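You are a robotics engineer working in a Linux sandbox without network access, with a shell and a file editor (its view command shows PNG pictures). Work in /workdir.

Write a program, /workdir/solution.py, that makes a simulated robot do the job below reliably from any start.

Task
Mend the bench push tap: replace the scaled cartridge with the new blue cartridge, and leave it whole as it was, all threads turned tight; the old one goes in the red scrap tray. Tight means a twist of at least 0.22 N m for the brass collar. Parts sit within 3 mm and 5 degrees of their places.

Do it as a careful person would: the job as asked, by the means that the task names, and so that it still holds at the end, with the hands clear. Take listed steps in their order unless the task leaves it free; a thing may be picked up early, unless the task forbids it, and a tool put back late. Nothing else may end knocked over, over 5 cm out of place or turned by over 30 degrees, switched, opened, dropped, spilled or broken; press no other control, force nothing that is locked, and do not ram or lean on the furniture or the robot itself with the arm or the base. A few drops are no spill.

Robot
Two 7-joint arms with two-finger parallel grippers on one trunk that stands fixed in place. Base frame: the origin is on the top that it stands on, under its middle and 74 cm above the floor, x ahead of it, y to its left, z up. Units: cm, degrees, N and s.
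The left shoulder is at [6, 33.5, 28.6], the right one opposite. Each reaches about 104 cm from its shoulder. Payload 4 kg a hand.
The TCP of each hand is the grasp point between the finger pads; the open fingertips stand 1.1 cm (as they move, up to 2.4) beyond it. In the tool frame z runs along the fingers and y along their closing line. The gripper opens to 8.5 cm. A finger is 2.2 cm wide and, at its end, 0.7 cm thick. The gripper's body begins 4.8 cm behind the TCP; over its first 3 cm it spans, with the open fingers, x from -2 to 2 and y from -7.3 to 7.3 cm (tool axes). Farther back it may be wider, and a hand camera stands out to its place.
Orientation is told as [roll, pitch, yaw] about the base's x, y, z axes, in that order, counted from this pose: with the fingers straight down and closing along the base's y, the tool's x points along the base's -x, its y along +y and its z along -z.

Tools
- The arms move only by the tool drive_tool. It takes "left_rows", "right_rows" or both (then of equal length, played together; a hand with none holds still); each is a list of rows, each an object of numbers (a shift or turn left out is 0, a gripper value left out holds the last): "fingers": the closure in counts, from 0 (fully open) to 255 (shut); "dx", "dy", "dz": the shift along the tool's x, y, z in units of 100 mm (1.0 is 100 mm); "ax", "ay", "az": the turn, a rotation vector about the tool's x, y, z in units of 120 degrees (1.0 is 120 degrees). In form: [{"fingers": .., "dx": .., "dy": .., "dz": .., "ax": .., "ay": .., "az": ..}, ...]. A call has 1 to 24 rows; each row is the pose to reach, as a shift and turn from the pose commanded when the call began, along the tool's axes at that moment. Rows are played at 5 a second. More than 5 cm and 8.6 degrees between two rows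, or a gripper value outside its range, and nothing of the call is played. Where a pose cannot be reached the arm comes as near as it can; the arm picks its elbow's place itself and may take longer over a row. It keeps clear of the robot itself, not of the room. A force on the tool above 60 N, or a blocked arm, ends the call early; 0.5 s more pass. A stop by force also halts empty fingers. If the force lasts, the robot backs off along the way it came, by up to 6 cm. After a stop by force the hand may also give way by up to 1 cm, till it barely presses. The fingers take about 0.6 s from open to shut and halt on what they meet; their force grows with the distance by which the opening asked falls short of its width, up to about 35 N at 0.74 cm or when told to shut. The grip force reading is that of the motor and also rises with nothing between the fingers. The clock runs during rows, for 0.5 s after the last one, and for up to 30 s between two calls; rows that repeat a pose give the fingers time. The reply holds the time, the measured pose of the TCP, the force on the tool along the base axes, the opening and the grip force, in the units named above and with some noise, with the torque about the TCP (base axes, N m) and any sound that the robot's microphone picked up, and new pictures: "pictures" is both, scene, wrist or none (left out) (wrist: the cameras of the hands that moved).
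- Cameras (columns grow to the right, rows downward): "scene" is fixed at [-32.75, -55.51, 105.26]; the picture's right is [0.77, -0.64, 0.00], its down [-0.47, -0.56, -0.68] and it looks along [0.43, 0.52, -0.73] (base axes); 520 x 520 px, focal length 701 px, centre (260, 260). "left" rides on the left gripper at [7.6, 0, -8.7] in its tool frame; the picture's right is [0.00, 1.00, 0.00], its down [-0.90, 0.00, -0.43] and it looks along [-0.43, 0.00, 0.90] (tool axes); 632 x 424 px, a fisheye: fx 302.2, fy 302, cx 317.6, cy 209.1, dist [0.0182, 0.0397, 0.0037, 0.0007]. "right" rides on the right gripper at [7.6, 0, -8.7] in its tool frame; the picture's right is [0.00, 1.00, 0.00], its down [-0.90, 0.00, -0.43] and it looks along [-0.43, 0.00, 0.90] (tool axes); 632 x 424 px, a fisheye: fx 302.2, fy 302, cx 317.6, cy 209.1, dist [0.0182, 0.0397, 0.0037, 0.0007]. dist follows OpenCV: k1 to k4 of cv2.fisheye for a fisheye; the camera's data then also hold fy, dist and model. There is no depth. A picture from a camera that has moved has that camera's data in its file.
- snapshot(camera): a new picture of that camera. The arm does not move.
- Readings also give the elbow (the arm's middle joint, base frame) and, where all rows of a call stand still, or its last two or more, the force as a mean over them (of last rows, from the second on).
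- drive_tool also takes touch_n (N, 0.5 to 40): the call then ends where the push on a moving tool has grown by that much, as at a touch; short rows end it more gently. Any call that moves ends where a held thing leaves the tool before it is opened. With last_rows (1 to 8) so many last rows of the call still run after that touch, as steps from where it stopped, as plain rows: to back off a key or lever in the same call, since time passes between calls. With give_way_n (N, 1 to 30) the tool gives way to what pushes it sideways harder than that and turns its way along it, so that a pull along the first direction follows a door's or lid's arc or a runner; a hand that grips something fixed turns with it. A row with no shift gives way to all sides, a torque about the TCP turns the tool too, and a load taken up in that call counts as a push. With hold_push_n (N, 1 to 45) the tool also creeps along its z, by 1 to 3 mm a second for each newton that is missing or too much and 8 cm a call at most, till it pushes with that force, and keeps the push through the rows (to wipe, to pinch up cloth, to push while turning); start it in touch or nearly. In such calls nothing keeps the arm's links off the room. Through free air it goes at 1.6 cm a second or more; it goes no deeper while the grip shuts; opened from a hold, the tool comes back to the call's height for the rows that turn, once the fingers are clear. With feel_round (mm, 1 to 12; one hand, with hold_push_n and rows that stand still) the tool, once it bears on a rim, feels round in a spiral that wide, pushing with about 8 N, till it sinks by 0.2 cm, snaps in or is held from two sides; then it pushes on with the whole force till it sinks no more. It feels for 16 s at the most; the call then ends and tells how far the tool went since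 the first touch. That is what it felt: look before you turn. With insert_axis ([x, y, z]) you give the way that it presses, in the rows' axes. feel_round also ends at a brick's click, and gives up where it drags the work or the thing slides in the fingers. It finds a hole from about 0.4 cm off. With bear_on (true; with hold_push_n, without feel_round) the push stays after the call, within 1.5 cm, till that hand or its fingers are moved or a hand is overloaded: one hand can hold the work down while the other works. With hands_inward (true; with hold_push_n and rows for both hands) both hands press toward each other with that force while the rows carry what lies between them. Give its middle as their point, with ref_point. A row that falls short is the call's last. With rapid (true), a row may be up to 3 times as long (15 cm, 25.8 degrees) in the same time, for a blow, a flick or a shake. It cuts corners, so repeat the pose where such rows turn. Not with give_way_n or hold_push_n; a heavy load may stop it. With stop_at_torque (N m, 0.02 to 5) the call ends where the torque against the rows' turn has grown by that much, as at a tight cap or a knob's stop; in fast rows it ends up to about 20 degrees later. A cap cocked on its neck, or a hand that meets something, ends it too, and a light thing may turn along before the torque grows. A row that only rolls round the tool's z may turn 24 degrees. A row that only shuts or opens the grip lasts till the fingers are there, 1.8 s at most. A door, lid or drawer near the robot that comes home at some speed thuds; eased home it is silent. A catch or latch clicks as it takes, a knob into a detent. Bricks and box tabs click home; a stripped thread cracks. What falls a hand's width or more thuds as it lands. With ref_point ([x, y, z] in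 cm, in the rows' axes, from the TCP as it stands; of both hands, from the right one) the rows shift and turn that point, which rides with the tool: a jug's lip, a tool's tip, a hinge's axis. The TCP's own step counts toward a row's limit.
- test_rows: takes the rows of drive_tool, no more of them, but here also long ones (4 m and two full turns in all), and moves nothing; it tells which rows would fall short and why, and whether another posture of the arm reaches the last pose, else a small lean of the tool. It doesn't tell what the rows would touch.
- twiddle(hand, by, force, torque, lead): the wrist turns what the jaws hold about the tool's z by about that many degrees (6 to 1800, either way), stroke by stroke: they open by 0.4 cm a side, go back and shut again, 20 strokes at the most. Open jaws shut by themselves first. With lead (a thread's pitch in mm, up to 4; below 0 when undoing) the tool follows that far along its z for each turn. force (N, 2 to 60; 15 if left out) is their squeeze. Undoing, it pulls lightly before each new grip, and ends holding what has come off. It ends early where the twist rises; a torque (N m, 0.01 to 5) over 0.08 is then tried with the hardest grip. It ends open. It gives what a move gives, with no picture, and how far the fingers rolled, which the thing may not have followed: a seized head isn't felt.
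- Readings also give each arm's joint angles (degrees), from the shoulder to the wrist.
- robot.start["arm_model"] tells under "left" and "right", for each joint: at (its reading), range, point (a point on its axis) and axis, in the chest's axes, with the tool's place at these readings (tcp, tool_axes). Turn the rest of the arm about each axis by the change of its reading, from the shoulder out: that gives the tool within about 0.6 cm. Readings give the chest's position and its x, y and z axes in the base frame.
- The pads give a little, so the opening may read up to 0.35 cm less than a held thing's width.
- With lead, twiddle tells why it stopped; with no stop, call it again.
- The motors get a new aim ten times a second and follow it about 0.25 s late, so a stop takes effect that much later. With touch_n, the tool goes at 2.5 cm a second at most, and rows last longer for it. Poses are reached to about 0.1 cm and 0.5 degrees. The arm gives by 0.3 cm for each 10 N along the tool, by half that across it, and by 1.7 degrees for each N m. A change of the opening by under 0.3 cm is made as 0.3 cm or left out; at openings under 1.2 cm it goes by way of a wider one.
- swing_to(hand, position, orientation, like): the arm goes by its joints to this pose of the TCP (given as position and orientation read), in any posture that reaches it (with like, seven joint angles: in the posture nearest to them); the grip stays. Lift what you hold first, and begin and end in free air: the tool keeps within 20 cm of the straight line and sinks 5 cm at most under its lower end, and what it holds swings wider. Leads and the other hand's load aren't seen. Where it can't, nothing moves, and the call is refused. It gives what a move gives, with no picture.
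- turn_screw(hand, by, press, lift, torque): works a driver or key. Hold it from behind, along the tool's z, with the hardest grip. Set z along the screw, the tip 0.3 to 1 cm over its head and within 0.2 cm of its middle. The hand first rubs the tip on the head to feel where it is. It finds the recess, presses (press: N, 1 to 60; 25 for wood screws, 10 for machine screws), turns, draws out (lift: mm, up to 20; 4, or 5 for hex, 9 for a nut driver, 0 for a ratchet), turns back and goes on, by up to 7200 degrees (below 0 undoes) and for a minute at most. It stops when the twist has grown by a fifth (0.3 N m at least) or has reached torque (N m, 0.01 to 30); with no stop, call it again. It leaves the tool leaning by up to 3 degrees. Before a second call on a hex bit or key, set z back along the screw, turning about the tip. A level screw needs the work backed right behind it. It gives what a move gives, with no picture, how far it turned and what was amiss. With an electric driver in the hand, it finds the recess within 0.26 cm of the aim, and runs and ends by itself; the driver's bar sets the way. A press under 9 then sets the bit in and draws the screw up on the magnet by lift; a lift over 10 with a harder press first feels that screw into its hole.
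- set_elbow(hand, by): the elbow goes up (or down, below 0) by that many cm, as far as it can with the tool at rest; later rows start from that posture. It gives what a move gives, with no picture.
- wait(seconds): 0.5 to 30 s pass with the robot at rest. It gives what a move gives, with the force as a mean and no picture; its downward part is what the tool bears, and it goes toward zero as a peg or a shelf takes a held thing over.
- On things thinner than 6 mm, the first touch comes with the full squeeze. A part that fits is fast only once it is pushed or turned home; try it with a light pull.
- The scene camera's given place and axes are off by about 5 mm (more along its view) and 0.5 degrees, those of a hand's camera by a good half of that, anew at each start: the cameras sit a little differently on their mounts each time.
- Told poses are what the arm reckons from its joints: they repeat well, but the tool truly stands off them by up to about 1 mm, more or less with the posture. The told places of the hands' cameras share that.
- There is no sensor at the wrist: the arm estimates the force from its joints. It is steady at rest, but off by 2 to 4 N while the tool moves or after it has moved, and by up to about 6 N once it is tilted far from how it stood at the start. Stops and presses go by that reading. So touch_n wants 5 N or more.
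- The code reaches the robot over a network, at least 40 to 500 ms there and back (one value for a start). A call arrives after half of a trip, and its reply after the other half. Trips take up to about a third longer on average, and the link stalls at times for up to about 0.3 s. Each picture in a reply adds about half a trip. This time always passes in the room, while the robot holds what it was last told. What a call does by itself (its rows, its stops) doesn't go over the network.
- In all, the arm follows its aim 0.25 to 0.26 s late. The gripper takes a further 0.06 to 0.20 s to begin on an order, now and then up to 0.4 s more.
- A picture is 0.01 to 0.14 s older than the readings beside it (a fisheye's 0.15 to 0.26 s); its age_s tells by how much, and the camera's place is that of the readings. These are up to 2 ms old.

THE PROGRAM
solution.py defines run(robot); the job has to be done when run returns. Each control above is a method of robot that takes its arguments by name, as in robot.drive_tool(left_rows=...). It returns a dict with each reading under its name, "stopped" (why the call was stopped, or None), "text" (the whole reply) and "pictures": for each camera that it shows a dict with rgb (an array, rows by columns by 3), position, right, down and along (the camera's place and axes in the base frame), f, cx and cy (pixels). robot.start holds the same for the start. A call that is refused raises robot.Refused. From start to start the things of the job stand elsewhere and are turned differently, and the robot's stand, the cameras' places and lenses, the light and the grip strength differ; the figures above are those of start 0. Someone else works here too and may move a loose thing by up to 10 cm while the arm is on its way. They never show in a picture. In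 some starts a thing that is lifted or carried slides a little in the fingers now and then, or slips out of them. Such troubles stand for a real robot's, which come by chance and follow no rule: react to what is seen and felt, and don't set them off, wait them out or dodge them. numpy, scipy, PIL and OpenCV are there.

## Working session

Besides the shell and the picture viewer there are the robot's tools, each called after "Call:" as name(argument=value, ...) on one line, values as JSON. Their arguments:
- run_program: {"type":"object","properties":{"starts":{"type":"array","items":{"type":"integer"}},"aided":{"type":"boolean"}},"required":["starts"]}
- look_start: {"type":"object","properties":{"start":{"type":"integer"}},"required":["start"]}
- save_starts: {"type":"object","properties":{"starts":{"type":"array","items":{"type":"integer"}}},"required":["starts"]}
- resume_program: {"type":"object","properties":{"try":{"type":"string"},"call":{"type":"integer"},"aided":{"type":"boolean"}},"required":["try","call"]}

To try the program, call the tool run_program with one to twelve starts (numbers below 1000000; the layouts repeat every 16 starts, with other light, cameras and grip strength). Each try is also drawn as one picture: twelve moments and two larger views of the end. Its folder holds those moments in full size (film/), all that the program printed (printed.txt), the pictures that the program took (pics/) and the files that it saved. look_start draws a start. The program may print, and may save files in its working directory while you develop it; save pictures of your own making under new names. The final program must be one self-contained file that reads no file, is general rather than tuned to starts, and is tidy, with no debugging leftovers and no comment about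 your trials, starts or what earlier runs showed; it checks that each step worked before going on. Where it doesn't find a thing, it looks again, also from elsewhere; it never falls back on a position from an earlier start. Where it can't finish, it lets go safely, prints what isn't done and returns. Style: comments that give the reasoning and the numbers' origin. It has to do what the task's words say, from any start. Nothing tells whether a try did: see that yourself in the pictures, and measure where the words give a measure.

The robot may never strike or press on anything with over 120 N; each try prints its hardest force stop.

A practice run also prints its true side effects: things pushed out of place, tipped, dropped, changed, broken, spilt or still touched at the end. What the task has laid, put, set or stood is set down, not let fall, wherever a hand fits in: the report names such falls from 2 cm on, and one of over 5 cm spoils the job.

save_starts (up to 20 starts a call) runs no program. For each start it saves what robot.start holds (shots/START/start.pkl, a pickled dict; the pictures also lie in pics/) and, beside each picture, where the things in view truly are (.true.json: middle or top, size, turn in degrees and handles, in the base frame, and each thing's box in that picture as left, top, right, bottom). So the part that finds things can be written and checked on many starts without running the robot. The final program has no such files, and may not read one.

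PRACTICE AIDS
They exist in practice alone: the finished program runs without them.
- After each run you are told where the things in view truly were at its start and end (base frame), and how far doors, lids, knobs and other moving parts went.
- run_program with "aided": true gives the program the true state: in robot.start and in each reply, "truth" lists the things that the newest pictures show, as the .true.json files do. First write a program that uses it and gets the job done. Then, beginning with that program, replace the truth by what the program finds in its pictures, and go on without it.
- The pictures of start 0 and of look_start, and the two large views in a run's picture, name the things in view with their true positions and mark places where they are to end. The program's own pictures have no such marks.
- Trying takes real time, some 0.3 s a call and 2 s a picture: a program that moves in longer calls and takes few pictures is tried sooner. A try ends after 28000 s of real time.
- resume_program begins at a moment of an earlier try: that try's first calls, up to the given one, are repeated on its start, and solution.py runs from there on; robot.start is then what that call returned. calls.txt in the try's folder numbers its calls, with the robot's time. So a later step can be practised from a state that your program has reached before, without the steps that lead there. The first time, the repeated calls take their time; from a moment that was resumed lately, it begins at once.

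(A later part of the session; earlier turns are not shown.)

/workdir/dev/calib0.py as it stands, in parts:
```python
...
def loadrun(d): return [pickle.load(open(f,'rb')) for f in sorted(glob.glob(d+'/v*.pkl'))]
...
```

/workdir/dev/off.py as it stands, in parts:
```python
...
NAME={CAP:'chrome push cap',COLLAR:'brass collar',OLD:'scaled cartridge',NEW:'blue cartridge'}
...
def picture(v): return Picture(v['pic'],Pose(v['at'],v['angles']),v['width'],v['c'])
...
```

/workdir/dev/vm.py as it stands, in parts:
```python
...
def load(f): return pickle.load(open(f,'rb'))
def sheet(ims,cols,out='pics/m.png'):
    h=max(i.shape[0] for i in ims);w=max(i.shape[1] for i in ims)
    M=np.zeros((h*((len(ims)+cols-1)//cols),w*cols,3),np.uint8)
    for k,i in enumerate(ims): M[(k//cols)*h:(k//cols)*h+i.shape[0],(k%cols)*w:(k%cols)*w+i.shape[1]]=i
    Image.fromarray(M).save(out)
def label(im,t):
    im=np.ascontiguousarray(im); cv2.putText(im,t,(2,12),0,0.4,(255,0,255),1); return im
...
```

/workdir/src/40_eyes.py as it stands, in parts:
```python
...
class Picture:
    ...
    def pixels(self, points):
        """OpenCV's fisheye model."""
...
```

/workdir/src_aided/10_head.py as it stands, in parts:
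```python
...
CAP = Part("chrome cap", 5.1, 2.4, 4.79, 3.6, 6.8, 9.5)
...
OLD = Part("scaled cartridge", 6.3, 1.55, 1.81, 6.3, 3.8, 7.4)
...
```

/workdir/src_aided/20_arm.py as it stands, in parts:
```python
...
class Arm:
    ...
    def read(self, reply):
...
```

```bash
cd /workdir; J=/tmp/bash_jobs.1000/f64bb27e259a; ls $J; ps aux | grep -c t_fall; ps aux | grep t_fall | head -3; cat dev/t_fall.py dev/off.py dev/trace.py dev/calib0.py dev/t_parts.py dev/t_over.py; cat dev/stub_eyes.py
```

```text
pid
stderr
stdout
waiter
2
agent     3376  0.0  0.0   4320  2680 ?        S    12:12   0:00 grep t_fall
exec(open('dev/off.py').read())
ims=[]; t0=time.time(); N=0; R={}
for d in sorted(glob.glob('runs/017_start*')):
    if d[-2:] in('t4','12'): continue
    V,b=run_data(d)
    for i,v in enumerate(V):
        if not v['tag'].startswith('fallen'): continue
        if v['tag']=='fallen all' and v['side']=='left': continue
        for part in NAME:
            if not (v['tag'].endswith(part.name) or v['tag']=='fallen all'): continue
            t=v['T'].get(NAME[part]); pic=picture(v); N+=1
            q,pl=pic.search(part,b)
            if t is None: R.setdefault(part.name+' absent',[]).append(round(float(q),2)); continue
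            e=99 if pl is None else np.linalg.norm(pl.point(part.height/2)-t['centre'])
            ok=e<1.0 and abs(pl.tilt-t['tilt'])<30
            R.setdefault(part.name+(' ok' if ok else ' pose' if e<2.5 else ' wrong'),[]).append(round(float(q),2))
            if pl is not None and (e<2.5 or q>0.4): ims.append((part.name,label(show(pic,partial(part_outline,part),pl,2,45,solids=b.solids()),f'{d[14:]} {i+1} {q:.2f} e{e:.1f} {pl.tilt:.0f}/{t["tilt"]}')))
print((time.time()-t0)/N)
for k,e in sorted(R.items()): print(k,sorted(e))
ims=[i for _,i in sorted(ims,key=lambda x:x[0])]
sheet(ims[::len(ims)//48+1],8)
import sys,glob,pickle,os; sys.path.insert(0,'dev')
from functools import partial
for f in ('10_head','20_arm','30_bench','40_eyes'): exec(open(f'src/{f}.py').read())
from vm import sheet,label
import calib0
np.set_printoptions(precision=2,suppress=True,linewidth=200)
NAME={CAP:'chrome push cap',COLLAR:'brass collar',OLD:'scaled cartridge',NEW:'blue cartridge'}
def run_data(d):
    V=calib0.loadrun(d); C={s:calib0.calibrate([v for v in V if v['side']==s and v['tag'] in('calibrate','overview')])[0] for s in('left','right')}
    b=Bench(); b.tap=Place(np.array([19,-1,0.]),level(180.)); b.tray=Place(np.array([15,19,0.]),level(-87.))
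    for v in V:
        v['T']={t['name']:t for t in v['truth']}; v['c']=C[v['side']]
        t=v['T'].get('push tap leaflet')
        if t: b.leaflet=Place(np.array(t['centre'][:2]+[0.0]) - 9.65 * level(t['yaw'] + 90), level(t['yaw'] + 90))
    return V,b
def picture(v): return Picture(v['pic'],Pose(v['at'],v['angles']),v['width'],v['c'])
def show(pic,draw,place,s=3,half=65,solids=()):
    o=draw(place,pic.eye); u=pic.pixels(o.points); vis=pic.shows(o.points,solids); c=np.round(u.mean(0)).astype(int)
    x0,y0=np.clip(c[0]-half,0,632-2*half),np.clip(c[1]-half,0,424-2*half)
    im=cv2.resize(pic.shot['rgb'][y0:y0+2*half,x0:x0+2*half],None,fx=s,fy=s,interpolation=cv2.INTER_CUBIC)
    for p,k in zip((u-[x0,y0]+0.5)*s-0.5,vis): cv2.circle(im,(int(round(p[0])),int(round(p[1]))),1,(0,255,0) if k else (255,0,0),-1)
    return im


import pickle as _pickle
_LOG = open('log.txt', 'w', buffering=1)
def _p(*a): print(*a, file=_LOG)
_SHOTS = [0]
def _truth(r):
    return {t['name'].split()[0]: (t['centre'], t['tilt'], t['yaw']) for t in r.get('truth', []) if t['name'] in ('brass collar', 'scaled cartridge', 'blue cartridge', 'chrome push cap')}
def TRACE(arm, what, more=None):
    r, h = arm.reply, arm.side
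    extra = [l[:150] for l in r['text'].split('\n') if not l.startswith(('left_', 'right_', 'chest', 'clock', 'truth', 'pictures', 'right joints', 'left joints', 'stopped'))]
    _p(f"{r['clock']:6.1f} {h[0]} {what} {more or ''}", r[h + '_position'], np.round(arm.pose.angles, 1).tolist(), 'F', r[h + '_wrist_force'], 'Tz', arm.twist, 'w', arm.width, 'j7', r[h + '_joint angles'][6], 'ez', r[h + '_elbow'][2], (r['stopped'] or '')[:110], extra or '')
def SAVE(arm, r, tag):
    _SHOTS[0] += 1
    _pickle.dump(dict(pic=r['pictures'][arm.side], at=arm.pose.at, angles=arm.pose.angles, side=arm.side, width=arm.width, tag=tag, held=arm.held and arm.held.name, truth=r.get('truth'), cal=(arm.camera_shift, arm.camera_turn)), open(f'v{_SHOTS[0]:03d}.pkl', 'wb'))
    _p(f'   shot {_SHOTS[0]} {tag}', _truth(r))
def NOTE(*a):
    _p('   note', *[np.round(x, 2) if isinstance(x, (np.ndarray, float)) else x for x in a])
# rough dev calibration by the dot's centroid, to measure the parts' shapes
import sys,glob,pickle,numpy as np,cv2
sys.path.insert(0,'dev')
from cam import *
from scipy.optimize import least_squares
from scipy.spatial.transform import Rotation as R
def corr(p,c):
    A=np.array([p['right'],p['down'],p['along']]).T; B=A@R.from_rotvec(c[3:6],degrees=True).as_matrix()
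    return dict(p,position=p['position']+A@c[:3],right=B[:,0],down=B[:,1],along=B[:,2])
def dot(p,X):
    f=p['rgb'][...,2].astype(np.float32)-p['rgb'][...,0]
    g=np.linspace(-1.3,1.3,61); G=np.stack(list(np.meshgrid(g,g))+[np.zeros((61,61))],-1).reshape(-1,3); G=G[np.hypot(G[:,0],G[:,1])<1.3]
    for _ in range(5):
        u=proj(p,X+G).astype(np.float32); s=cv2.remap(f,u[None,:,0],u[None,:,1],1)[0]
        lo,hi=np.percentile(s,[25,80]); w=np.clip((s-lo)/(hi-lo)*3-1,0,1); X=X+(G*w[:,None]).sum(0)/w.sum()
    return proj(p,X)[0],np.sqrt(w.mean())*1.3
def calibrate(vs,free_z=False):
    obs=[dot(v['pic'],np.array([19,-1,14.6])) for v in vs]
    def res(c):
        return np.concatenate([proj(corr(v['pic'],c),np.array([c[6],c[7],c[8]]))[0]-o[0] for v,o in zip(vs,obs)]+[c[:3]/0.3*0.5,c[3:6]/0.3*0.5,[(c[8]-14.6)/(1 if free_z else 0.02)*0.5]])
    s=least_squares(res,[0,0,0,0,0,0,19,-1,14.6]); return s.x,s.fun[:2*len(vs)],[o[1] for o in obs]
def loadrun(d): return [pickle.load(open(f,'rb')) for f in sorted(glob.glob(d+'/v*.pkl'))]
if __name__=='__main__':
    np.set_printoptions(precision=2,suppress=True,linewidth=200)
    for d in sorted(glob.glob('runs/01[56]_*'))[:12]:
        V=loadrun(d)
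        for side in('left','right'):
            vs=[v for v in V if v['side']==side and v['tag'] in('calibrate','overview')]
            c,r,rad=calibrate(vs,True); print(d[9:],side[0],c,'rms %.2f'%r.std(),'r %.2f'%np.mean(rad))
exec(open('dev/off.py').read())
E={}; ims=[]; rng=np.random.default_rng(0); t0=time.time(); N=0
for d in sorted(glob.glob('runs/01[56]_*')):
    V,b=run_data(d); sol=b.solids()
    for i,v in enumerate(V):
        for part in NAME:
            if not v['tag'].endswith(part.name) or NAME[part] not in v['T']: continue
            t=v['T'][NAME[part]]; bias=np.array([v['c'][6]-19,v['c'][7]+1,0]); true=np.array(t['centre'])-part.height/2*UP+bias
            pic=picture(v); pose=pic.pose; N+=1; kind=v['tag'][:-len(part.name)-1]; draw=partial(part_outline,part)
            if kind=='held':
                x=level(pose.yaw); y=pose.axes[:,1]
                g=true+rng.uniform(0,1)*UP+rng.normal(0,0.04)*x
                q,pl=pic.match(draw,Place(g-0.6*UP,UP),[shift(1.0*UP),shift(0.3*x,0.15),turn(4*y,0.1)],sol,part.tips_z+1)
            else:
                true[2]=t['foot_top_z'][0]
                q,pl=pic.match(draw,Place(true+[*rng.uniform(-1,1,2),0],UP),sideways(1.5),sol)
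            e=pl.point(part.height/2)-true-part.height/2*UP; e=Pose([0,0,0],[0,0,pose.yaw]).axes.T@e
            E.setdefault((part.name,kind),[]).append([*e,pl.tilt,q])
            if np.hypot(*e[:2])>0.25 or abs(e[2])>0.4 or q<0.36: ims.append(label(show(pic,draw,pl,2,solids=sol),f'{d[14:]} {i+1} {q:.2f} {e[0]:.1f} {e[1]:.1f} {e[2]:.1f}'))
print((time.time()-t0)/N,len(ims))
for k,e in sorted(E.items()): e=np.array(e); print(k,len(e),'mean',e.mean(0),'sd',e.std(0),'qmin %.2f'%e[:,4].min())
if ims: sheet(ims[::len(ims)//18+1],6)
exec(open('dev/off.py').read())
for d in sorted(glob.glob('runs/01[56]_*')):
    V,b=run_data(d)
    for v in [v for v in V if v['tag']=='overview'][:1]:
        v['c']=np.zeros(6); p=picture(v); t0=time.time()
        caps=sorted([p.match(partial(part_outline,CAP),Place(m-CAP.height*UP,UP),sideways(1.0)) for m in p.patches(DOT[0],14.6,0.8)],key=lambda x:-x[0])
        foot=caps[0][1].foot*[1,1,0]
        taps=sorted([p.match(tap_outline,Place(foot,level(a)),[turn(45*UP)],reach=0.8) for a in(0.,90.,180.,270.)],key=lambda x:-x[0])
        trays=sorted([p.match(tray_outline,Place(m*[1,1,0],level(a)),sideways(2.5)+[turn(25*UP)],reach=0.8) for m in p.patches(RED,1.6,5) for a in (0.,45.,90.,135.)],key=lambda x:-x[0])
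        lf=sorted([p.match(leaflet_outline,Place(np.array([x,y,0.]),level(0.)),[shift([7,0,0]),shift([0,12,0]),turn(20*UP)],reach=1.2) for x in (24,36) for y in(-11,11)],key=lambda x:-x[0])
        print(d[14:],'cap',np.array([c[0] for c in caps[:3]]),foot[:2],'tap',np.array([c[0] for c in taps[:2]]),round(bearing_of(taps[0][1].axis)),'tray',np.array([c[0] for c in trays[:1]]),trays[0][1].foot[:2],round(bearing_of(trays[0][1].axis)),
          'leaf',np.array([c[0] for c in lf]),(lf[0][1].foot-b.leaflet.foot)[:2],round(bearing_of(lf[0][1].axis)-bearing_of(b.leaflet.axis),1),round(time.time()-t0,1))


TRUE_NAME = {CAP: 'chrome push cap', COLLAR: 'brass collar', OLD: 'scaled cartridge', NEW: 'blue cartridge'}
class Eyes:
    def __init__(self, robot, bench):
        self.robot, self.bench, self.truth = robot, bench, {}
    def look(self, arm, tag=''):
        r = self.robot.snapshot(camera=arm.side)
        SAVE(arm, r, tag)
        self.truth = T = {t['name']: t for t in r['truth']}
        b = self.bench
        if b.tap is None and 'chrome push cap' in T:
            b.tap = np.array(T['chrome push cap']['centre'][:2] + [0.0]); b.spout = 180.0
        if 'red scrap tray' in T: b.tray = (np.array(T['red scrap tray']['centre'][:2] + [0.0]), T['red scrap tray']['yaw'])
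        if 'push tap leaflet' in T:
            t = T['push tap leaflet']; b.leaflet = (np.array(t['centre'][:2] + [0.0]) - 9.65 * level(t['yaw'] + 90), t['yaw'] + 90)
        for part in (CAP, COLLAR, NEW):
            if TRUE_NAME[part] in T and part is not arm.held and (part in b.places or part is NEW):
                b.places[part] = self.place(part)
    def place(self, part):
        t = self.truth.get(TRUE_NAME[part])
        if t is None: return None
        if t['tilt'] > 20: raise GiveUp('tilted ' + str(t))
        return Place(np.array(t['centre']) - part.height / 2 * UP, UP)
    def find(self, arm, part):
        self.look(arm, 'find ' + part.name)
        return self.place(part)
    def grip(self, arm):
        self.look(arm, 'held ' + arm.held.name)
        return self.place(arm.held).in_tool(arm.pose)
```

```bash
cd /workdir; kill -- -$(cat /tmp/bash_jobs.1000/f64bb27e259a/pid); ls runs/016_start14 | head -20 | tr '\n' ' '; f=$(ls runs/016_start14/log.txt runs/016_start14/printed.txt 2>/dev/null | head -1); grep -v '^   shot' $f | cut -c1-230 | tail -42
```

```text
calls.txt film film.png log.txt pics printed.txt solution.py v001.pkl v002.pkl v003.pkl v004.pkl v005.pkl v006.pkl v007.pkl v008.pkl v009.pkl v010.pkl v011.pkl v012.pkl v013.pkl  354.9 l play  [18.89, -1.05, 12.25] [0.1, 0.2, 130.5] F [0.7, 1.5, -0.1] Tz 0.08 w 5.28 j7 15.1 ez 64.92  
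 356.6 l fingers  [18.99, -0.97, 12.26] [-0.1, 0.2, 130.6] F [2.1, 2.6, 1.3] Tz 0.02 w 3.92 j7 14.9 ez 64.9  
 362.2 l play {'stop_at_torque': 0.45} [19.02, -0.99, 12.21] [0.2, 0.0, 10.5] F [3.0, 3.1, -0.9] Tz -0.01 w 3.92 j7 112.1 ez 67.21  
 364.2 l play {'stop_at_torque': 0.45} [19.03, -0.99, 12.21] [0.2, -0.1, -19.3] F [0.9, 3.9, -1.2] Tz 0.0 w 3.92 j7 136.7 ez 67.28  
   note turned 1049.44
 365.4 l fingers 5.22 [18.97, -1.06, 12.2] [-0.1, 0.0, -19.5] F [0.2, 2.3, 0.1] Tz -0.08 w 5.28 j7 137.1 ez 67.32  
 368.3 l play  [18.93, -1.09, 12.19] [-0.1, 0.1, 130.9] F [-0.2, 2.4, -0.8] Tz -0.18 w 5.28 j7 29.2 ez 60.61  
 369.8 l fingers  [19.06, -1.03, 12.2] [-0.2, 0.1, 130.6] F [2.9, 1.7, -0.4] Tz -0.18 w 3.92 j7 29.5 ez 60.61  
 372.7 l play {'stop_at_torque': 0.45} [19.01, -1.01, 12.19] [-0.3, 0.2, 98.9] F [2.4, 3.6, 0.2] Tz -0.25 w 3.92 j7 55.0 ez 62.89 stopped in row 7 (left hand): the torque grew by the amount asked; the commanded pose is now the mea
   note turned 1080.9
 373.9 l fingers 5.22 [19.01, -1.02, 12.19] [-0.3, 0.2, 99.4] F [0.8, 1.1, -0.2] Tz -0.1 w 5.28 j7 54.6 ez 62.79  
 375.1 l play  [18.98, -1.02, 12.15] [-0.1, -0.1, 131.1] F [-0.6, 2.6, 0.2] Tz -0.01 w 5.28 j7 29.8 ez 60.3  
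 376.5 l fingers  [19.03, -1.01, 12.16] [-0.3, -0.1, 130.8] F [0.2, 2.8, 0.7] Tz -0.02 w 3.96 j7 29.9 ez 60.19  
 377.7 l play {'stop_at_torque': 0.45} [19.05, -1.07, 12.17] [-0.2, -0.1, 128.8] F [1.1, 1.7, -0.2] Tz -0.26 w 3.92 j7 31.2 ez 60.49 stopped in row 2 (left hand): the torque grew by the amount asked; the commanded pose is now the 
   note turned 1082.45
 378.9 l fingers 6.0 [19.05, -1.07, 12.17] [-0.2, -0.1, 128.8] F [0.9, 2.0, -0.4] Tz -0.12 w 6.08 j7 31.2 ez 60.49  
 380.3 l play  [19.04, -1.05, 18.5] [-0.2, 0.0, 128.8] F [1.2, 1.3, -0.4] Tz -0.05 w 6.08 j7 24.7 ez 62.9  
   note take chrome cap left [ 18.9  -14.     3.65] [ 0.   -0.   44.88] -2.5
 383.4 l fingers 6.8 [19.07, -1.04, 18.45] [-0.2, -0.1, 128.8] F [1.3, 1.4, 0.4] Tz -0.04 w 6.88 j7 24.7 ez 62.9  
 387.6 l play  [19.0, -13.99, 10.06] [0.1, -0.1, 45.2] F [-1.3, 0.4, -0.9] Tz 0.14 w 6.88 j7 91.2 ez 58.81  
 389.1 l play  [18.97, -13.99, 10.11] [0.0, 0.0, 45.2] F [-1.4, 0.5, -0.9] Tz 0.15 w 6.88 j7 91.3 ez 58.81  
 390.1 l play  [18.96, -13.99, 10.21] [0.0, 0.0, 44.7] F [-0.3, 1.6, -0.9] Tz 0.03 w 6.88 j7 91.6 ez 58.91  
 391.1 l play  [18.9, -14.07, 10.1] [0.0, -0.1, 44.7] F [-0.1, 3.0, 0.0] Tz -0.01 w 6.88 j7 91.5 ez 58.81  
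 393.9 l play {'touch_n': 8.0} [18.95, -14.04, 6.65] [0.2, 0.0, 44.7] F [0.3, 2.4, -0.1] Tz 0.17 w 6.88 j7 93.1 ez 57.42 stopped in row 10 (left hand): the force on the tool changed by as much as was asked; the commanded pose now 
 395.3 l fingers 6.8 [18.92, -14.05, 6.66] [0.1, 0.0, 44.7] F [-0.1, 2.2, -0.6] Tz 0.18 w 6.88 j7 93.1 ez 57.42  
 396.6 l play  [18.86, -13.99, 10.15] [-0.1, 0.1, 45.2] F [0.1, 2.7, -0.3] Tz -0.02 w 6.88 j7 90.2 ez 59.2  
   note take chrome cap left [ 13.8  -12.8    3.55] [ 0.   -0.   39.14] -2.5
 398.9 l fingers 6.8 [18.84, -13.94, 10.1] [-0.1, 0.0, 45.2] F [-1.0, 2.3, -1.0] Tz -0.03 w 6.88 j7 90.2 ez 59.2  
 400.9 l play  [13.69, -12.79, 10.05] [-0.2, 0.1, 39.4] F [0.3, 0.4, 0.4] Tz -0.09 w 6.88 j7 91.0 ez 60.28  
 402.4 l play  [13.71, -12.8, 10.14] [-0.2, 0.1, 39.5] F [0.5, 1.9, 0.0] Tz -0.12 w 6.88 j7 90.9 ez 60.41  
 403.4 l play  [13.71, -12.8, 10.13] [-0.2, 0.1, 39.5] F [0.6, 1.8, -0.1] Tz -0.12 w 6.88 j7 90.9 ez 60.41  
 404.3 l play  [13.87, -12.8, 10.13] [-0.2, 0.1, 39.0] F [0.4, 2.4, -0.4] Tz -0.04 w 6.88 j7 91.5 ez 60.39  
 407.7 l play {'touch_n': 8.0} [13.84, -12.72, 3.58] [-0.1, 0.1, 39.0] F [0.2, 2.3, -0.5] Tz 0.17 w 6.88 j7 96.5 ez 57.21  
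 410.1 l fingers  [13.87, -12.77, 3.66] [-0.1, -0.3, 38.9] F [0.2, 2.6, -1.0] Tz 0.08 w 4.8 j7 95.9 ez 57.1  
 414.4 l play  [19.13, -1.0, 19.33] [0.1, -0.5, 9.9] F [0.2, 1.1, 0.1] Tz 0.03 w 4.8 j7 119.1 ez 68.3  
 416.0 l play  [19.15, -0.99, 18.03] [0.1, -0.5, 10.0] F [-0.9, 1.2, 0.8] Tz 0.01 w 4.8 j7 120.2 ez 67.9  
 417.0 l play  [19.0, -1.0, 17.99] [0.1, -0.5, 10.4] F [0.5, 1.1, 0.7] Tz 0.04 w 4.8 j7 119.6 ez 67.91  
 420.5 l play {'touch_n': 25.0} [19.06, -1.0, 13.18] [0.2, -0.4, 10.4] F [-2.3, 5.9, 17.6] Tz 0.09 w 4.8 j7 125.2 ez 66.4  ['heard: snap']
   note cap foot 9.6
 423.4 l fingers 6.8 [19.06, -0.99, 13.17] [0.2, -0.4, 10.4] F [-0.4, 1.7, -1.5] Tz 0.1 w 6.88 j7 125.0 ez 66.39  
 424.8 l play  [19.03, -0.99, 18.57] [0.0, -0.4, 10.5] F [-1.0, 2.4, -0.6] Tz 0.01 w 6.88 j7 118.3 ez 68.18  
 430.8 l play  [31.98, 51.84, 45.11] [-0.1, -0.4, 116.9] F [-0.3, 2.2, -1.4] Tz 0.09 w 6.88 j7 62.3 ez 65.59  bash: kill: (-3163) - No such process
```

```bash
cd /workdir; J=/tmp/bash_jobs.1000/f64bb27e259a; tail -n +6 $J/stdout | cut -c1-400; tail -3 $J/stderr; ps aux | grep t_fall | head -2
```

```text
6.2586786938565115
blue cartridge ok [0.31, 0.32, 0.33, 0.34, 0.34, 0.35, 0.35, 0.35, 0.36, 0.36, 0.37, 0.37, 0.38, 0.4, 0.4, 0.4, 0.42, 0.47, 0.47, 0.48, 0.49, 0.56, 0.59]
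blue cartridge wrong [0.19]
brass collar absent [0.0]
brass collar ok [0.21, 0.31, 0.33, 0.35, 0.36, 0.37, 0.38, 0.38, 0.38, 0.38, 0.4, 0.41, 0.44, 0.57, 0.57]
brass collar pose [0.68, 0.7]
brass collar wrong [0.0, 0.0, 0.0, 0.0, 0.0, 0.0, 0.0, 0.0, 0.0, 0.0, 0.0, 0.13]
chrome cap ok [0.3, 0.31, 0.34, 0.35, 0.37, 0.37, 0.41]
chrome cap pose [0.2, 0.24, 0.29]
chrome cap wrong [0.1, 0.11, 0.12, 0.13, 0.17, 0.17, 0.22, 0.34, 0.35, 0.36, 0.36, 0.37, 0.37, 0.38, 0.47, 0.52, 0.65, 0.66]
scaled cartridge ok [0.4]
scaled cartridge pose [0.17, 0.21, 0.23]
scaled cartridge wrong [0.13, 0.16, 0.18, 0.19, 0.19, 0.19, 0.2, 0.21, 0.21, 0.21, 0.22, 0.22, 0.23, 0.23, 0.24, 0.24, 0.24, 0.24, 0.24, 0.25, 0.27, 0.27, 0.27, 0.27, 0.29, 0.29]
agent     3426  0.0  0.0   4320  2704 ?        S    12:15   0:00 grep t_fall
```

View /workdir/pics/m.png

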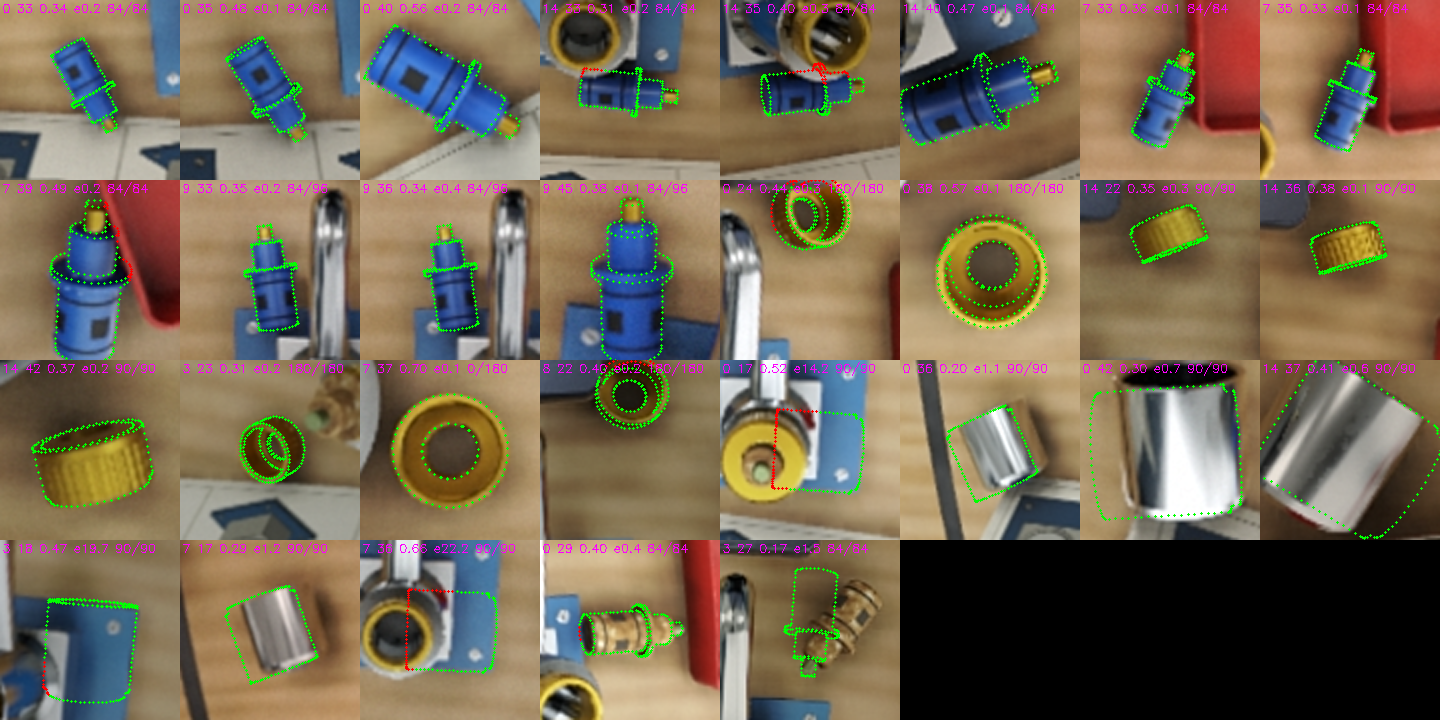

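```bash
cd /workdir; cat dev/job_drop.py; cat dev/vm.py
```

```text
# ------------------------------------------------------------------------------------- the job

HOVER_TIPS = 8.0    # fingertips this high pass over any loose part, even one that has been moved
STROKE = (-20.0, 130.0)     # the last joint's angles between which the collar is turned
SEAT_TWIST = 0.45   # twice the 0.22 N m asked, as the estimate wanders by 0.2; the pads slip at 0.7


class Job:
    def __init__(self, robot):
        self.robot = robot
        self.arms = [Arm(robot, "right"), Arm(robot, "left")]
        self.bench = Bench()
        self.eyes = Eyes(robot, self.bench)
        self.active = None
        self.calibrated = set()
        self.grip = None    # the held part's place in the tool frame

    # ---- getting about

    def rest_pose(self, arm):
        """High and off to the arm's own side, where the other arm never comes."""
        at = [32.0, arm.sign * 52.0, 45.0]
        return Pose(at, [0, 0, arm.yaw_for(at, 100)])

    def rest(self, arm):
        goal = self.rest_pose(arm)
        if np.linalg.norm(arm.aim.at - goal.at) > 1:
            arm.go(arm.aim.at_height(max(arm.aim.at[2], 32.0)), goal, step=4.0)

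    def use(self, arm):
        """Give the bench to this arm."""
        if arm is not self.active:
            self.rest(next(other for other in self.arms if other is not arm))
            self.active = arm
        return arm

    def outline(self, arm):
        points = hand_points(arm.width)
        return np.vstack([points, part_points(arm.held, self.grip)]) if arm.held else points

    def route(self, arm, goal):
        """Up, across and down, no higher than it takes to clear everything by 2 cm."""
        solids, points = self.bench.solids(), self.outline(arm)
        lowest = max(arm.aim.at[2], goal.at[2])
        for height in np.arange(lowest, max(lowest, 34.0) + 2.0, 2.0):
            start, end = arm.aim.at_height(height), goal.at_height(height)
            across = between(start, end, 1.5, 8.0)
            if all(arm.reaches(pose) for pose in across[2:]) and clearance(solids, points, across) > 2.0:
                break
        return start, end, goal

    def travel(self, arm, goal):
        if arm.go(*self.route(arm, goal)):
            raise GiveUp("the arm was stopped on its way")

    def over_tap(self, arm, height, winding=100.0):
        at = self.bench.tap + height * UP
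        return Pose(at, [0, 0, arm.yaw_for(at, winding)])

    def options(self, part, foot, grips, arms, without):
        """Poses for taking or setting down a standing part, the best first: (cost, arm, pose, grip)."""
        solids, points = self.bench.solids(without), hand_points(part.opening)
        found = []
        for arm in arms:
            for grip in grips:
                for winding in range(-135, 136, 15):
                    pose = pose_for(grip, foot, arm.yaw_for(foot, winding))
                    if not arm.reaches(pose):
                        continue
                    room = clearance(solids, points, [pose.shifted(h * UP) for h in (0, 2, 4, 7)])
                    cost = (0.05 * abs(pose.angles[1]) - min(room, 2.5) + 0.3 * (arm is not self.active)
                            + 0.002 * abs(winding - 60))
                    if room > 0.4:
                        found.append((cost, arm, pose, grip))
        return sorted(found, key=lambda option: option[0])

    def first_in_reach(self, options, rise):
        for _, arm, pose, grip in options[:25]:
            self.use(arm)
            if arm.can_go(*self.route(arm, pose.shifted(rise * UP)), pose):
                return arm, pose, grip
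            NOTE("not in reach", arm.side, pose.at, pose.angles)
        raise GiveUp("no way to reach there")

    # ---- looking round

    def survey(self):
        for arm in reversed(self.arms):
            self.use(arm)
            at = [20.0, 0.0, 30.0]
            arm.go(arm.aim.at_height(max(arm.aim.at[2], 32.0)), Pose(at, [0, 0, arm.yaw_for(at, 115)]), step=4.0)
            self.eyes.look(arm, "overview")
            if self.bench.tap is None:
                raise GiveUp("the tap was not found")
            top = CAP.seat_z + CAP.height
            if arm.side == 'left' or True:
              for winding, dot in ((115, (6, 5, 5)), (115, (0, 0, 3)), (30, (6, -5, 5)), (30, (0, 0, 3)),
                                 (-55, (0, 0, 3)), (-55, (0, 0, 13))):
                pose = self.over_tap(arm, top, winding)
                arm.go(pose.shifted(-pose.axes @ dot))
                self.eyes.look(arm, "calibrate")
        for part in (CAP, COLLAR, OLD):
            self.bench.places[part] = self.bench.seat(part)

    def parking(self, part):
        """A free spot near the tap, and the arm that can stand a part on it with the tool upright."""
        solids = self.bench.solids()
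        spots = np.array([(x, y, 0.0) for x in np.arange(9.0, 27.0) for y in np.arange(-25.0, 26.0)])
        room = np.min([solid(spots + h * UP) for solid in solids for h in (0.3, 3.0, 8.0)], axis=0)
        if self.bench.tray is not None:
            room = np.minimum(room, block(*self.bench.tray, TRAY_SIZE)(spots + UP))
        merit = np.minimum(room, 7.0) - 0.08 * np.linalg.norm(spots - self.bench.tap, axis=1)
        for spot in spots[np.argsort(-merit)][:60:2]:
            options = self.options(part, spot, [standard_grip(part)], self.arms, (part,))
            if options and options[0][0] < -1.2:
                return options[0][1], spot
        raise GiveUp(f"no free spot for the {part.name}")

    # ---- taking and setting down

    def take_from_tap(self, arm, part, winding=100.0):
        self.use(arm)
        pose = self.over_tap(arm, part.seat_z + part.grip_z, winding)
        self.travel(arm, pose.at_height(18.5))
        arm.fingers(part.opening)
        self.eyes.look(arm, "before " + part.name)
        if arm.feel(pose) or not arm.grasp(part):
            raise GiveUp(f"the {part.name} could not be gripped")
        self.grip = standard_grip(part)

    def lift_off(self, arm, part):
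        """Straight up until the part's foot is clear of all that is left on the tap."""
        del self.bench.places[part]
        self.eyes.grip(arm)
        top = max([11.0] + [p.seat_z + p.height for p in (COLLAR, OLD) if p in self.bench.places])
        arm.go(arm.aim.shifted(1.5 * UP), step=0.4)
        arm.go(arm.aim.at_height(top + 1.5 + part.grip_z), step=1.5)

    def take_from_bench(self, part):
        for _ in range(5):
            place = self.bench.places[part]
            grips = [standard_grip(part, lean) for lean in (0, 10, -10, 20, -20, 30, -30)]
            options = self.options(part, place.foot, grips, self.arms, (part,))
            rise = HOVER_TIPS - (part.grip_z - tip_reach(part.grip_width))
            arm, pose, grip = self.first_in_reach(options, rise)
            NOTE("take", part.name, arm.side, pose.at, pose.angles, options[0][0])
            arm.fingers(part.opening)
            self.travel(arm, pose.shifted(rise * UP))
            seen = self.eyes.find(arm, part)
            if seen is None or np.linalg.norm(seen.foot - place.foot) > 1.0:
                continue
            pose = pose_for(grip, seen.foot, pose.yaw)
            arm.settle(pose.shifted(rise * UP))
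            touched = arm.feel(pose)
            seen = self.eyes.find(arm, part)
            if not touched and np.linalg.norm(seen.in_tool(arm.pose).foot - grip.foot) < 0.5 and arm.grasp(part):
                del self.bench.places[part]
                self.grip = self.eyes.grip(arm)
                return arm
            arm.fingers(part.opening)
            arm.go(pose.shifted(rise * UP))
        raise GiveUp(f"the {part.name} could not be picked up")

    def set_down(self, arm, part, foot):
        self.grip = self.eyes.grip(arm)
        _, pose, _ = self.first_in_reach(self.options(part, foot, [self.grip], [arm], (part,)), 8.0)
        self.travel(arm, pose.shifted(8.0 * UP))
        self.grip = self.eyes.grip(arm)
        pose = pose_for(self.grip, foot, pose.yaw)
        arm.go(pose.shifted(2.0 * UP))
        arm.feel(pose.shifted(-0.8 * UP), 6.0)
        self.grip = self.eyes.grip(arm)
        arm.fingers(part.opening)
        self.bench.places[part] = Place(foot, UP)
        arm.go(arm.aim.shifted(8.0 * UP))
        self.eyes.look(arm, "after set " + part.name)

    def lower_onto_tap(self, arm, part, entry, winding, newtons):
        """Line a held part up over the tap and lower it. Returns the height its foot came to."""
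        yaw = self.over_tap(arm, 0, winding).yaw
        self.travel(arm, pose_for(self.grip, self.bench.tap + (entry + 2.0) * UP, yaw))
        self.grip = self.eyes.grip(arm)
        arm.settle(pose_for(self.grip, self.bench.tap + (entry + 0.7) * UP, yaw))
        self.eyes.grip(arm)
        arm.feel(pose_for(self.grip, self.bench.seat(part).foot - 0.6 * UP, yaw), newtons)
        self.eyes.grip(arm)
        return self.grip.in_base(arm.pose).foot[2]

    def let_go_on_tap(self, arm, part):
        arm.fingers(part.opening)
        self.bench.places[part] = self.bench.seat(part)
        arm.go(arm.aim.at_height(18.5))
        self.eyes.look(arm, "after fit " + part.name)

    # ---- the steps

    def remove_cap(self):
        arm, spot = self.parking(CAP)
        self.take_from_tap(arm, CAP)
        self.lift_off(arm, CAP)
        self.set_down(arm, CAP, spot)

    def stroke_ends(self, arm):
        """The yaws between which the collar is turned, the lower first."""
        return sorted(self.over_tap(arm, 0, winding).yaw for winding in STROKE)

    def comes_free(self, arm):
        """Pull 0.5 cm, about 12 N on the arm's spring, and see whether the hand follows."""
        start, height = arm.aim, arm.pose.at[2]
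        arm.go(start.shifted(0.5 * UP), start.shifted(0.5 * UP))
        if arm.pose.at[2] - height > 0.25:
            return True
        arm.go(start)
        return False

    def remove_collar(self):
        arm, spot = self.parking(COLLAR)
        low, high = self.stroke_ends(arm)
        self.take_from_tap(arm, COLLAR, STROKE[arm.side == "left"])
        rise = PITCH * (high - low) / 360
        for stroke in range(12):
            start = arm.aim
            arm.go(start.turned(high - low, rise), turn_step=15.0)
            if self.comes_free(arm):
                break
            arm.fingers(COLLAR.grip_width + 1.2)
            arm.go(start.shifted(rise * UP), turn_step=22.0)
            if not arm.grasp(COLLAR):
                raise GiveUp("the collar could not be gripped again")
        else:
            raise GiveUp("the collar does not come off")
        self.lift_off(arm, COLLAR)
        self.set_down(arm, COLLAR, spot)

    def scrap_old(self):
        foot = self.bench.tray[0] + TRAY_FLOOR * UP
        arm = self.options(OLD, foot, [standard_grip(OLD)], self.arms, (OLD,))[0][1]
        self.take_from_tap(arm, OLD)
        self.lift_off(arm, OLD)
        self.set_down(arm, OLD, self.bench.tray[0] + TRAY_FLOOR * UP)

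    def fit_new(self):
        arm = self.take_from_bench(NEW)
        height = self.lower_onto_tap(arm, NEW, 11.0, 100, 15.0)
        NOTE("new foot", height)
        self.let_go_on_tap(arm, NEW)

    def fit_collar(self):
        arm = self.take_from_bench(COLLAR)
        low, high = self.stroke_ends(arm)
        height = self.lower_onto_tap(arm, COLLAR, 13.7, STROKE[arm.side == "right"], 6.0)
        NOTE("collar foot", height)
        drop = PITCH * (high - low) / 360
        arm.go(arm.aim.shifted(-0.2 * UP))
        arm.go(arm.aim.turned(low - high, -drop), turn_step=10.0, stop_at_torque=SEAT_TWIST)
        arm.go(arm.aim.shifted(0.2 * UP))
        if self.comes_free(arm):
            raise GiveUp("the thread did not take")
        turned, stops = high - low, 0
        for stroke in range(12):
            start = Pose(self.bench.tap + (COLLAR.seat_z + COLLAR.grip_z + PITCH * (THREAD_TURNS - turned / 360)) * UP, [0, 0, high])
            arm.fingers(COLLAR.grip_width + 1.2)
            arm.go(start, turn_step=22.0 if stroke else 8.0)
            if not arm.grasp(COLLAR):
                raise GiveUp("the collar could not be gripped again")
            near = turned + high - low > 360 * THREAD_TURNS - 60
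            stopped = arm.go(start.turned(low - high, -drop), turn_step=5.0 if near else 15.0, stop_at_torque=SEAT_TWIST)
            turned += high - arm.pose.yaw
            NOTE("turned", turned)
            stops += bool(stopped)
            if stops == 2:
                break
        self.let_go_on_tap(arm, COLLAR)

    def fit_cap(self):
        arm = self.take_from_bench(CAP)
        height = self.lower_onto_tap(arm, CAP, 13.7, 100, 25.0)
        NOTE("cap foot", height)
        self.let_go_on_tap(arm, CAP)



def run(robot):
    job = Job(robot)
    rng = np.random.default_rng(int(robot.start['pictures']['scene']['rgb'].sum()) % 100000)
    job.eyes.place = lambda part, f=job.eyes.place: _safe(f, part)
    job.survey()
    def drop(arm, part, foot):
        tilt = rng.choice([0, 0, 35]) if part in (OLD, NEW) else rng.choice([0, 45, 60])
        at = np.array([rng.uniform(14, 21), rng.choice([-1, 1]) * rng.uniform(7, 12), 17.0]) if tilt else job.bench.tap + [rng.uniform(-4, 4), rng.uniform(-4, 4), 16.5 + part.grip_z]
        if tilt: at[2] = 22
        arm.go(arm.aim.at_height(24), Pose([at[0], at[1], 24], [0, 0, arm.yaw_for(at, 100)]))
        arm.go(Pose(at, [0, tilt * 0.7, arm.yaw_for(at, 100)]))
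        arm.fingers(7.0)
        robot.wait(seconds=3)
        job.bench.places.pop(part, None)
        arm.go(Pose([at[0], at[1], 30], [0, 0, arm.yaw_for(at, 100)]))
        for at in ([20, 0, 30], [20, 14, 26], [20, -14, 26]):
            if not arm.reaches(Pose(at, [0, 0, arm.yaw_for(at, 115)])): continue
            arm.go(Pose(at, [0, 0, arm.yaw_for(at, 115)]))
            job.eyes.look(arm, "fallen " + part.name)
        t = job.eyes.truth.get(TRUE_NAME[part])
        print(part.name, tilt, t and (t['centre'], t['tilt'], t['yaw']))
    job.set_down = drop
    try:
        job.remove_cap(); job.remove_collar(); job.scrap_old()
        arm = job.take_from_bench(NEW); drop(arm, NEW, None)
        for arm in job.arms:
            job.use(arm)
            for part in (CAP, COLLAR, OLD, NEW):
                arm.go(arm.aim.at_height(30), Pose([20, 0, 30], [0, 0, arm.yaw_for(np.array([20, 0, 30.]), 115)]))
                if part is CAP: job.eyes.look(arm, "fallen all"); T = job.eyes.truth
                t = T.get(TRUE_NAME[part])
                if not t: continue
                at = np.array([np.clip(t['centre'][0], 10, 22), np.clip(t['centre'][1], -22, 22), 15.0])
                pose = Pose(at, [0, 0, arm.yaw_for(at, 90)])
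                if arm.reaches(pose) and np.linalg.norm((at - job.bench.tap)[:2]) > 0:
                    job.travel(arm, pose); job.eyes.look(arm, "fallen near " + part.name)
    except (GiveUp, Lost) as why:
        print(repr(why))
def _safe(f, part):
    try: return f(part)
    except GiveUp: return Place(np.array([0, 0, 0.]), UP)
import sys,pickle,numpy as np,cv2
from PIL import Image
def load(f): return pickle.load(open(f,'rb'))
def sheet(ims,cols,out='pics/m.png'):
    h=max(i.shape[0] for i in ims);w=max(i.shape[1] for i in ims)
    M=np.zeros((h*((len(ims)+cols-1)//cols),w*cols,3),np.uint8)
    for k,i in enumerate(ims): M[(k//cols)*h:(k//cols)*h+i.shape[0],(k%cols)*w:(k%cols)*w+i.shape[1]]=i
    Image.fromarray(M).save(out)
def label(im,t):
    im=np.ascontiguousarray(im); cv2.putText(im,t,(2,12),0,0.4,(255,0,255),1); return im
if __name__=='__main__':
    import argparse
    p=argparse.ArgumentParser();p.add_argument('files',nargs='+');p.add_argument('-c',type=int,default=3);p.add_argument('-s',type=float,default=1);p.add_argument('-k',default=None)
    a=p.parse_args(); ims=[]
    for f in a.files:
        v=load(f); im=v['pic']['rgb']
        if a.k: x0,y0,x1,y1=map(int,a.k.split(',')); im=im[y0:y1,x0:x1]
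        im=cv2.resize(im,None,fx=a.s,fy=a.s,interpolation=cv2.INTER_AREA if a.s<1 else cv2.INTER_CUBIC)
        ims.append(label(im,f[9:-4]+' '+v['tag']))
    sheet(ims,a.c)
```

```bash
cd /workdir; cat dev/slides.py; python dev/slides.py 2>&1 | cut -c1-200 | tail -50
```

```text
import sys,pickle,glob,numpy as np
from scipy.spatial.transform import Rotation as R
FD=np.diag([-1.,1,-1])
N={'chrome cap':'chrome push cap'}
for d in sys.argv[1:]:
    print(d)
    out=[]
    for f in sorted(glob.glob(d+'/v*.pkl')):
        v=pickle.load(open(f,'rb'))
        if not v['held']: continue
        T={t['name']:t for t in v['truth']}
        t=T.get(N.get(v['held'],v['held']))
        if t is None: out.append(f'{f[-7:-4]} {v["held"][:3]} none'); continue
        A=R.from_euler('xyz',v['angles'],degrees=True).as_matrix()@FD
        c=A.T@(np.array(t['centre'])-v['at'])
        out.append(f'{f[-7:-4]}{v["held"][:2]} {c[0]:.1f},{c[1]:.1f},{c[2]:.1f} t{t["tilt"]}')
    print(' | '.join(out))
```

```bash
cd /workdir; cat > dev/slides2.py <<'E'
import sys,pickle,glob,numpy as np
from scipy.spatial.transform import Rotation as R
FD=np.diag([-1.,1,-1]); N={'chrome cap':'chrome push cap'}
for d in sys.argv[1:]:
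    out=[]; last=None
    for f in sorted(glob.glob(d+'/v*.pkl')):
        v=pickle.load(open(f,'rb'))
        if not v['held']: last=None; continue
        t={t['name']:t for t in v['truth'] or []}.get(N.get(v['held'],v['held']))
        if t is None: continue
        A=R.from_euler('xyz',v['angles'],degrees=True).as_matrix()@FD
        c=A.T@(np.array(t['centre'])-v['at'])
        if last is not None and np.linalg.norm(c-last)>0.25: out.append(f'{v["held"][:2]}{f[-6:-4]}:{np.linalg.norm(c-last):.1f}')
        last=c
    print(d[5:],' '.join(out))
E
python dev/slides2.py runs/01[456]_*; grep -il "slid\|slip" runs/01[456]_*/printed.txt | head; cat runs/016_start17/printed.txt | cut -c1-400 | head -20
```

```text
014_start2 
015_start1 br24:0.3 br43:11.2
015_start10 br24:0.5 br45:0.5
015_start11 bl36:0.4
015_start3 
015_start4 br24:0.6 bl36:1.0
015_start5 sc30:0.3
015_start7 
015_start8 br43:0.6 ch50:0.5
016_start12 
016_start13 ch17:1.5 sc29:0.4 sc30:0.4
016_start14 
016_start15 
016_start16 ch50:0.3
016_start17 
016_start18 bl36:0.4 br43:0.4
016_start19 br25:0.5
016_start20 
016_start21 
016_start6 
016_start9 ch17:0.8 sc29:0.9 br43:0.6
Not done: Lost()
```

```bash
cd /workdir; cat > dev/t_crop.py <<'E'
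exec(open('dev/off.py').read())
ims=[]
for part in (OLD,CAP):
  for d in sorted(glob.glob('runs/017_start*')):
    V=calib0.loadrun(d); got=[]
    for i,v in enumerate(V):
        if not v['tag'].startswith('fallen') : continue
        t={t['name']:t for t in v['truth']}.get(NAME[part])
        if t is None or t['centre'][2]>6 or t['centre'][2]<0: continue
        v['c']=np.zeros(6); pic=picture(v); c=np.array(t['centre']); u=pic.pixels(c[None])[0]; dist=np.linalg.norm(c-pic.eye)
        if not(40<u[0]<590 and 40<u[1]<380): continue
        h=int(302*4.6/dist); im=cv2.getRectSubPix(v['pic']['rgb'],(2*h,2*h),tuple(map(float,u)))
        got.append((dist,label(cv2.resize(im,(180,180),interpolation=cv2.INTER_CUBIC),f'{d[14:]} {i+1} d{dist:.0f} t{t["tilt"]}')))
    got.sort(key=lambda x:x[0])
    if got: ims+=[got[0][1],got[len(got)//2][1]]
sheet(ims,8)
E
python dev/t_crop.py
```

```text
(no output)
```

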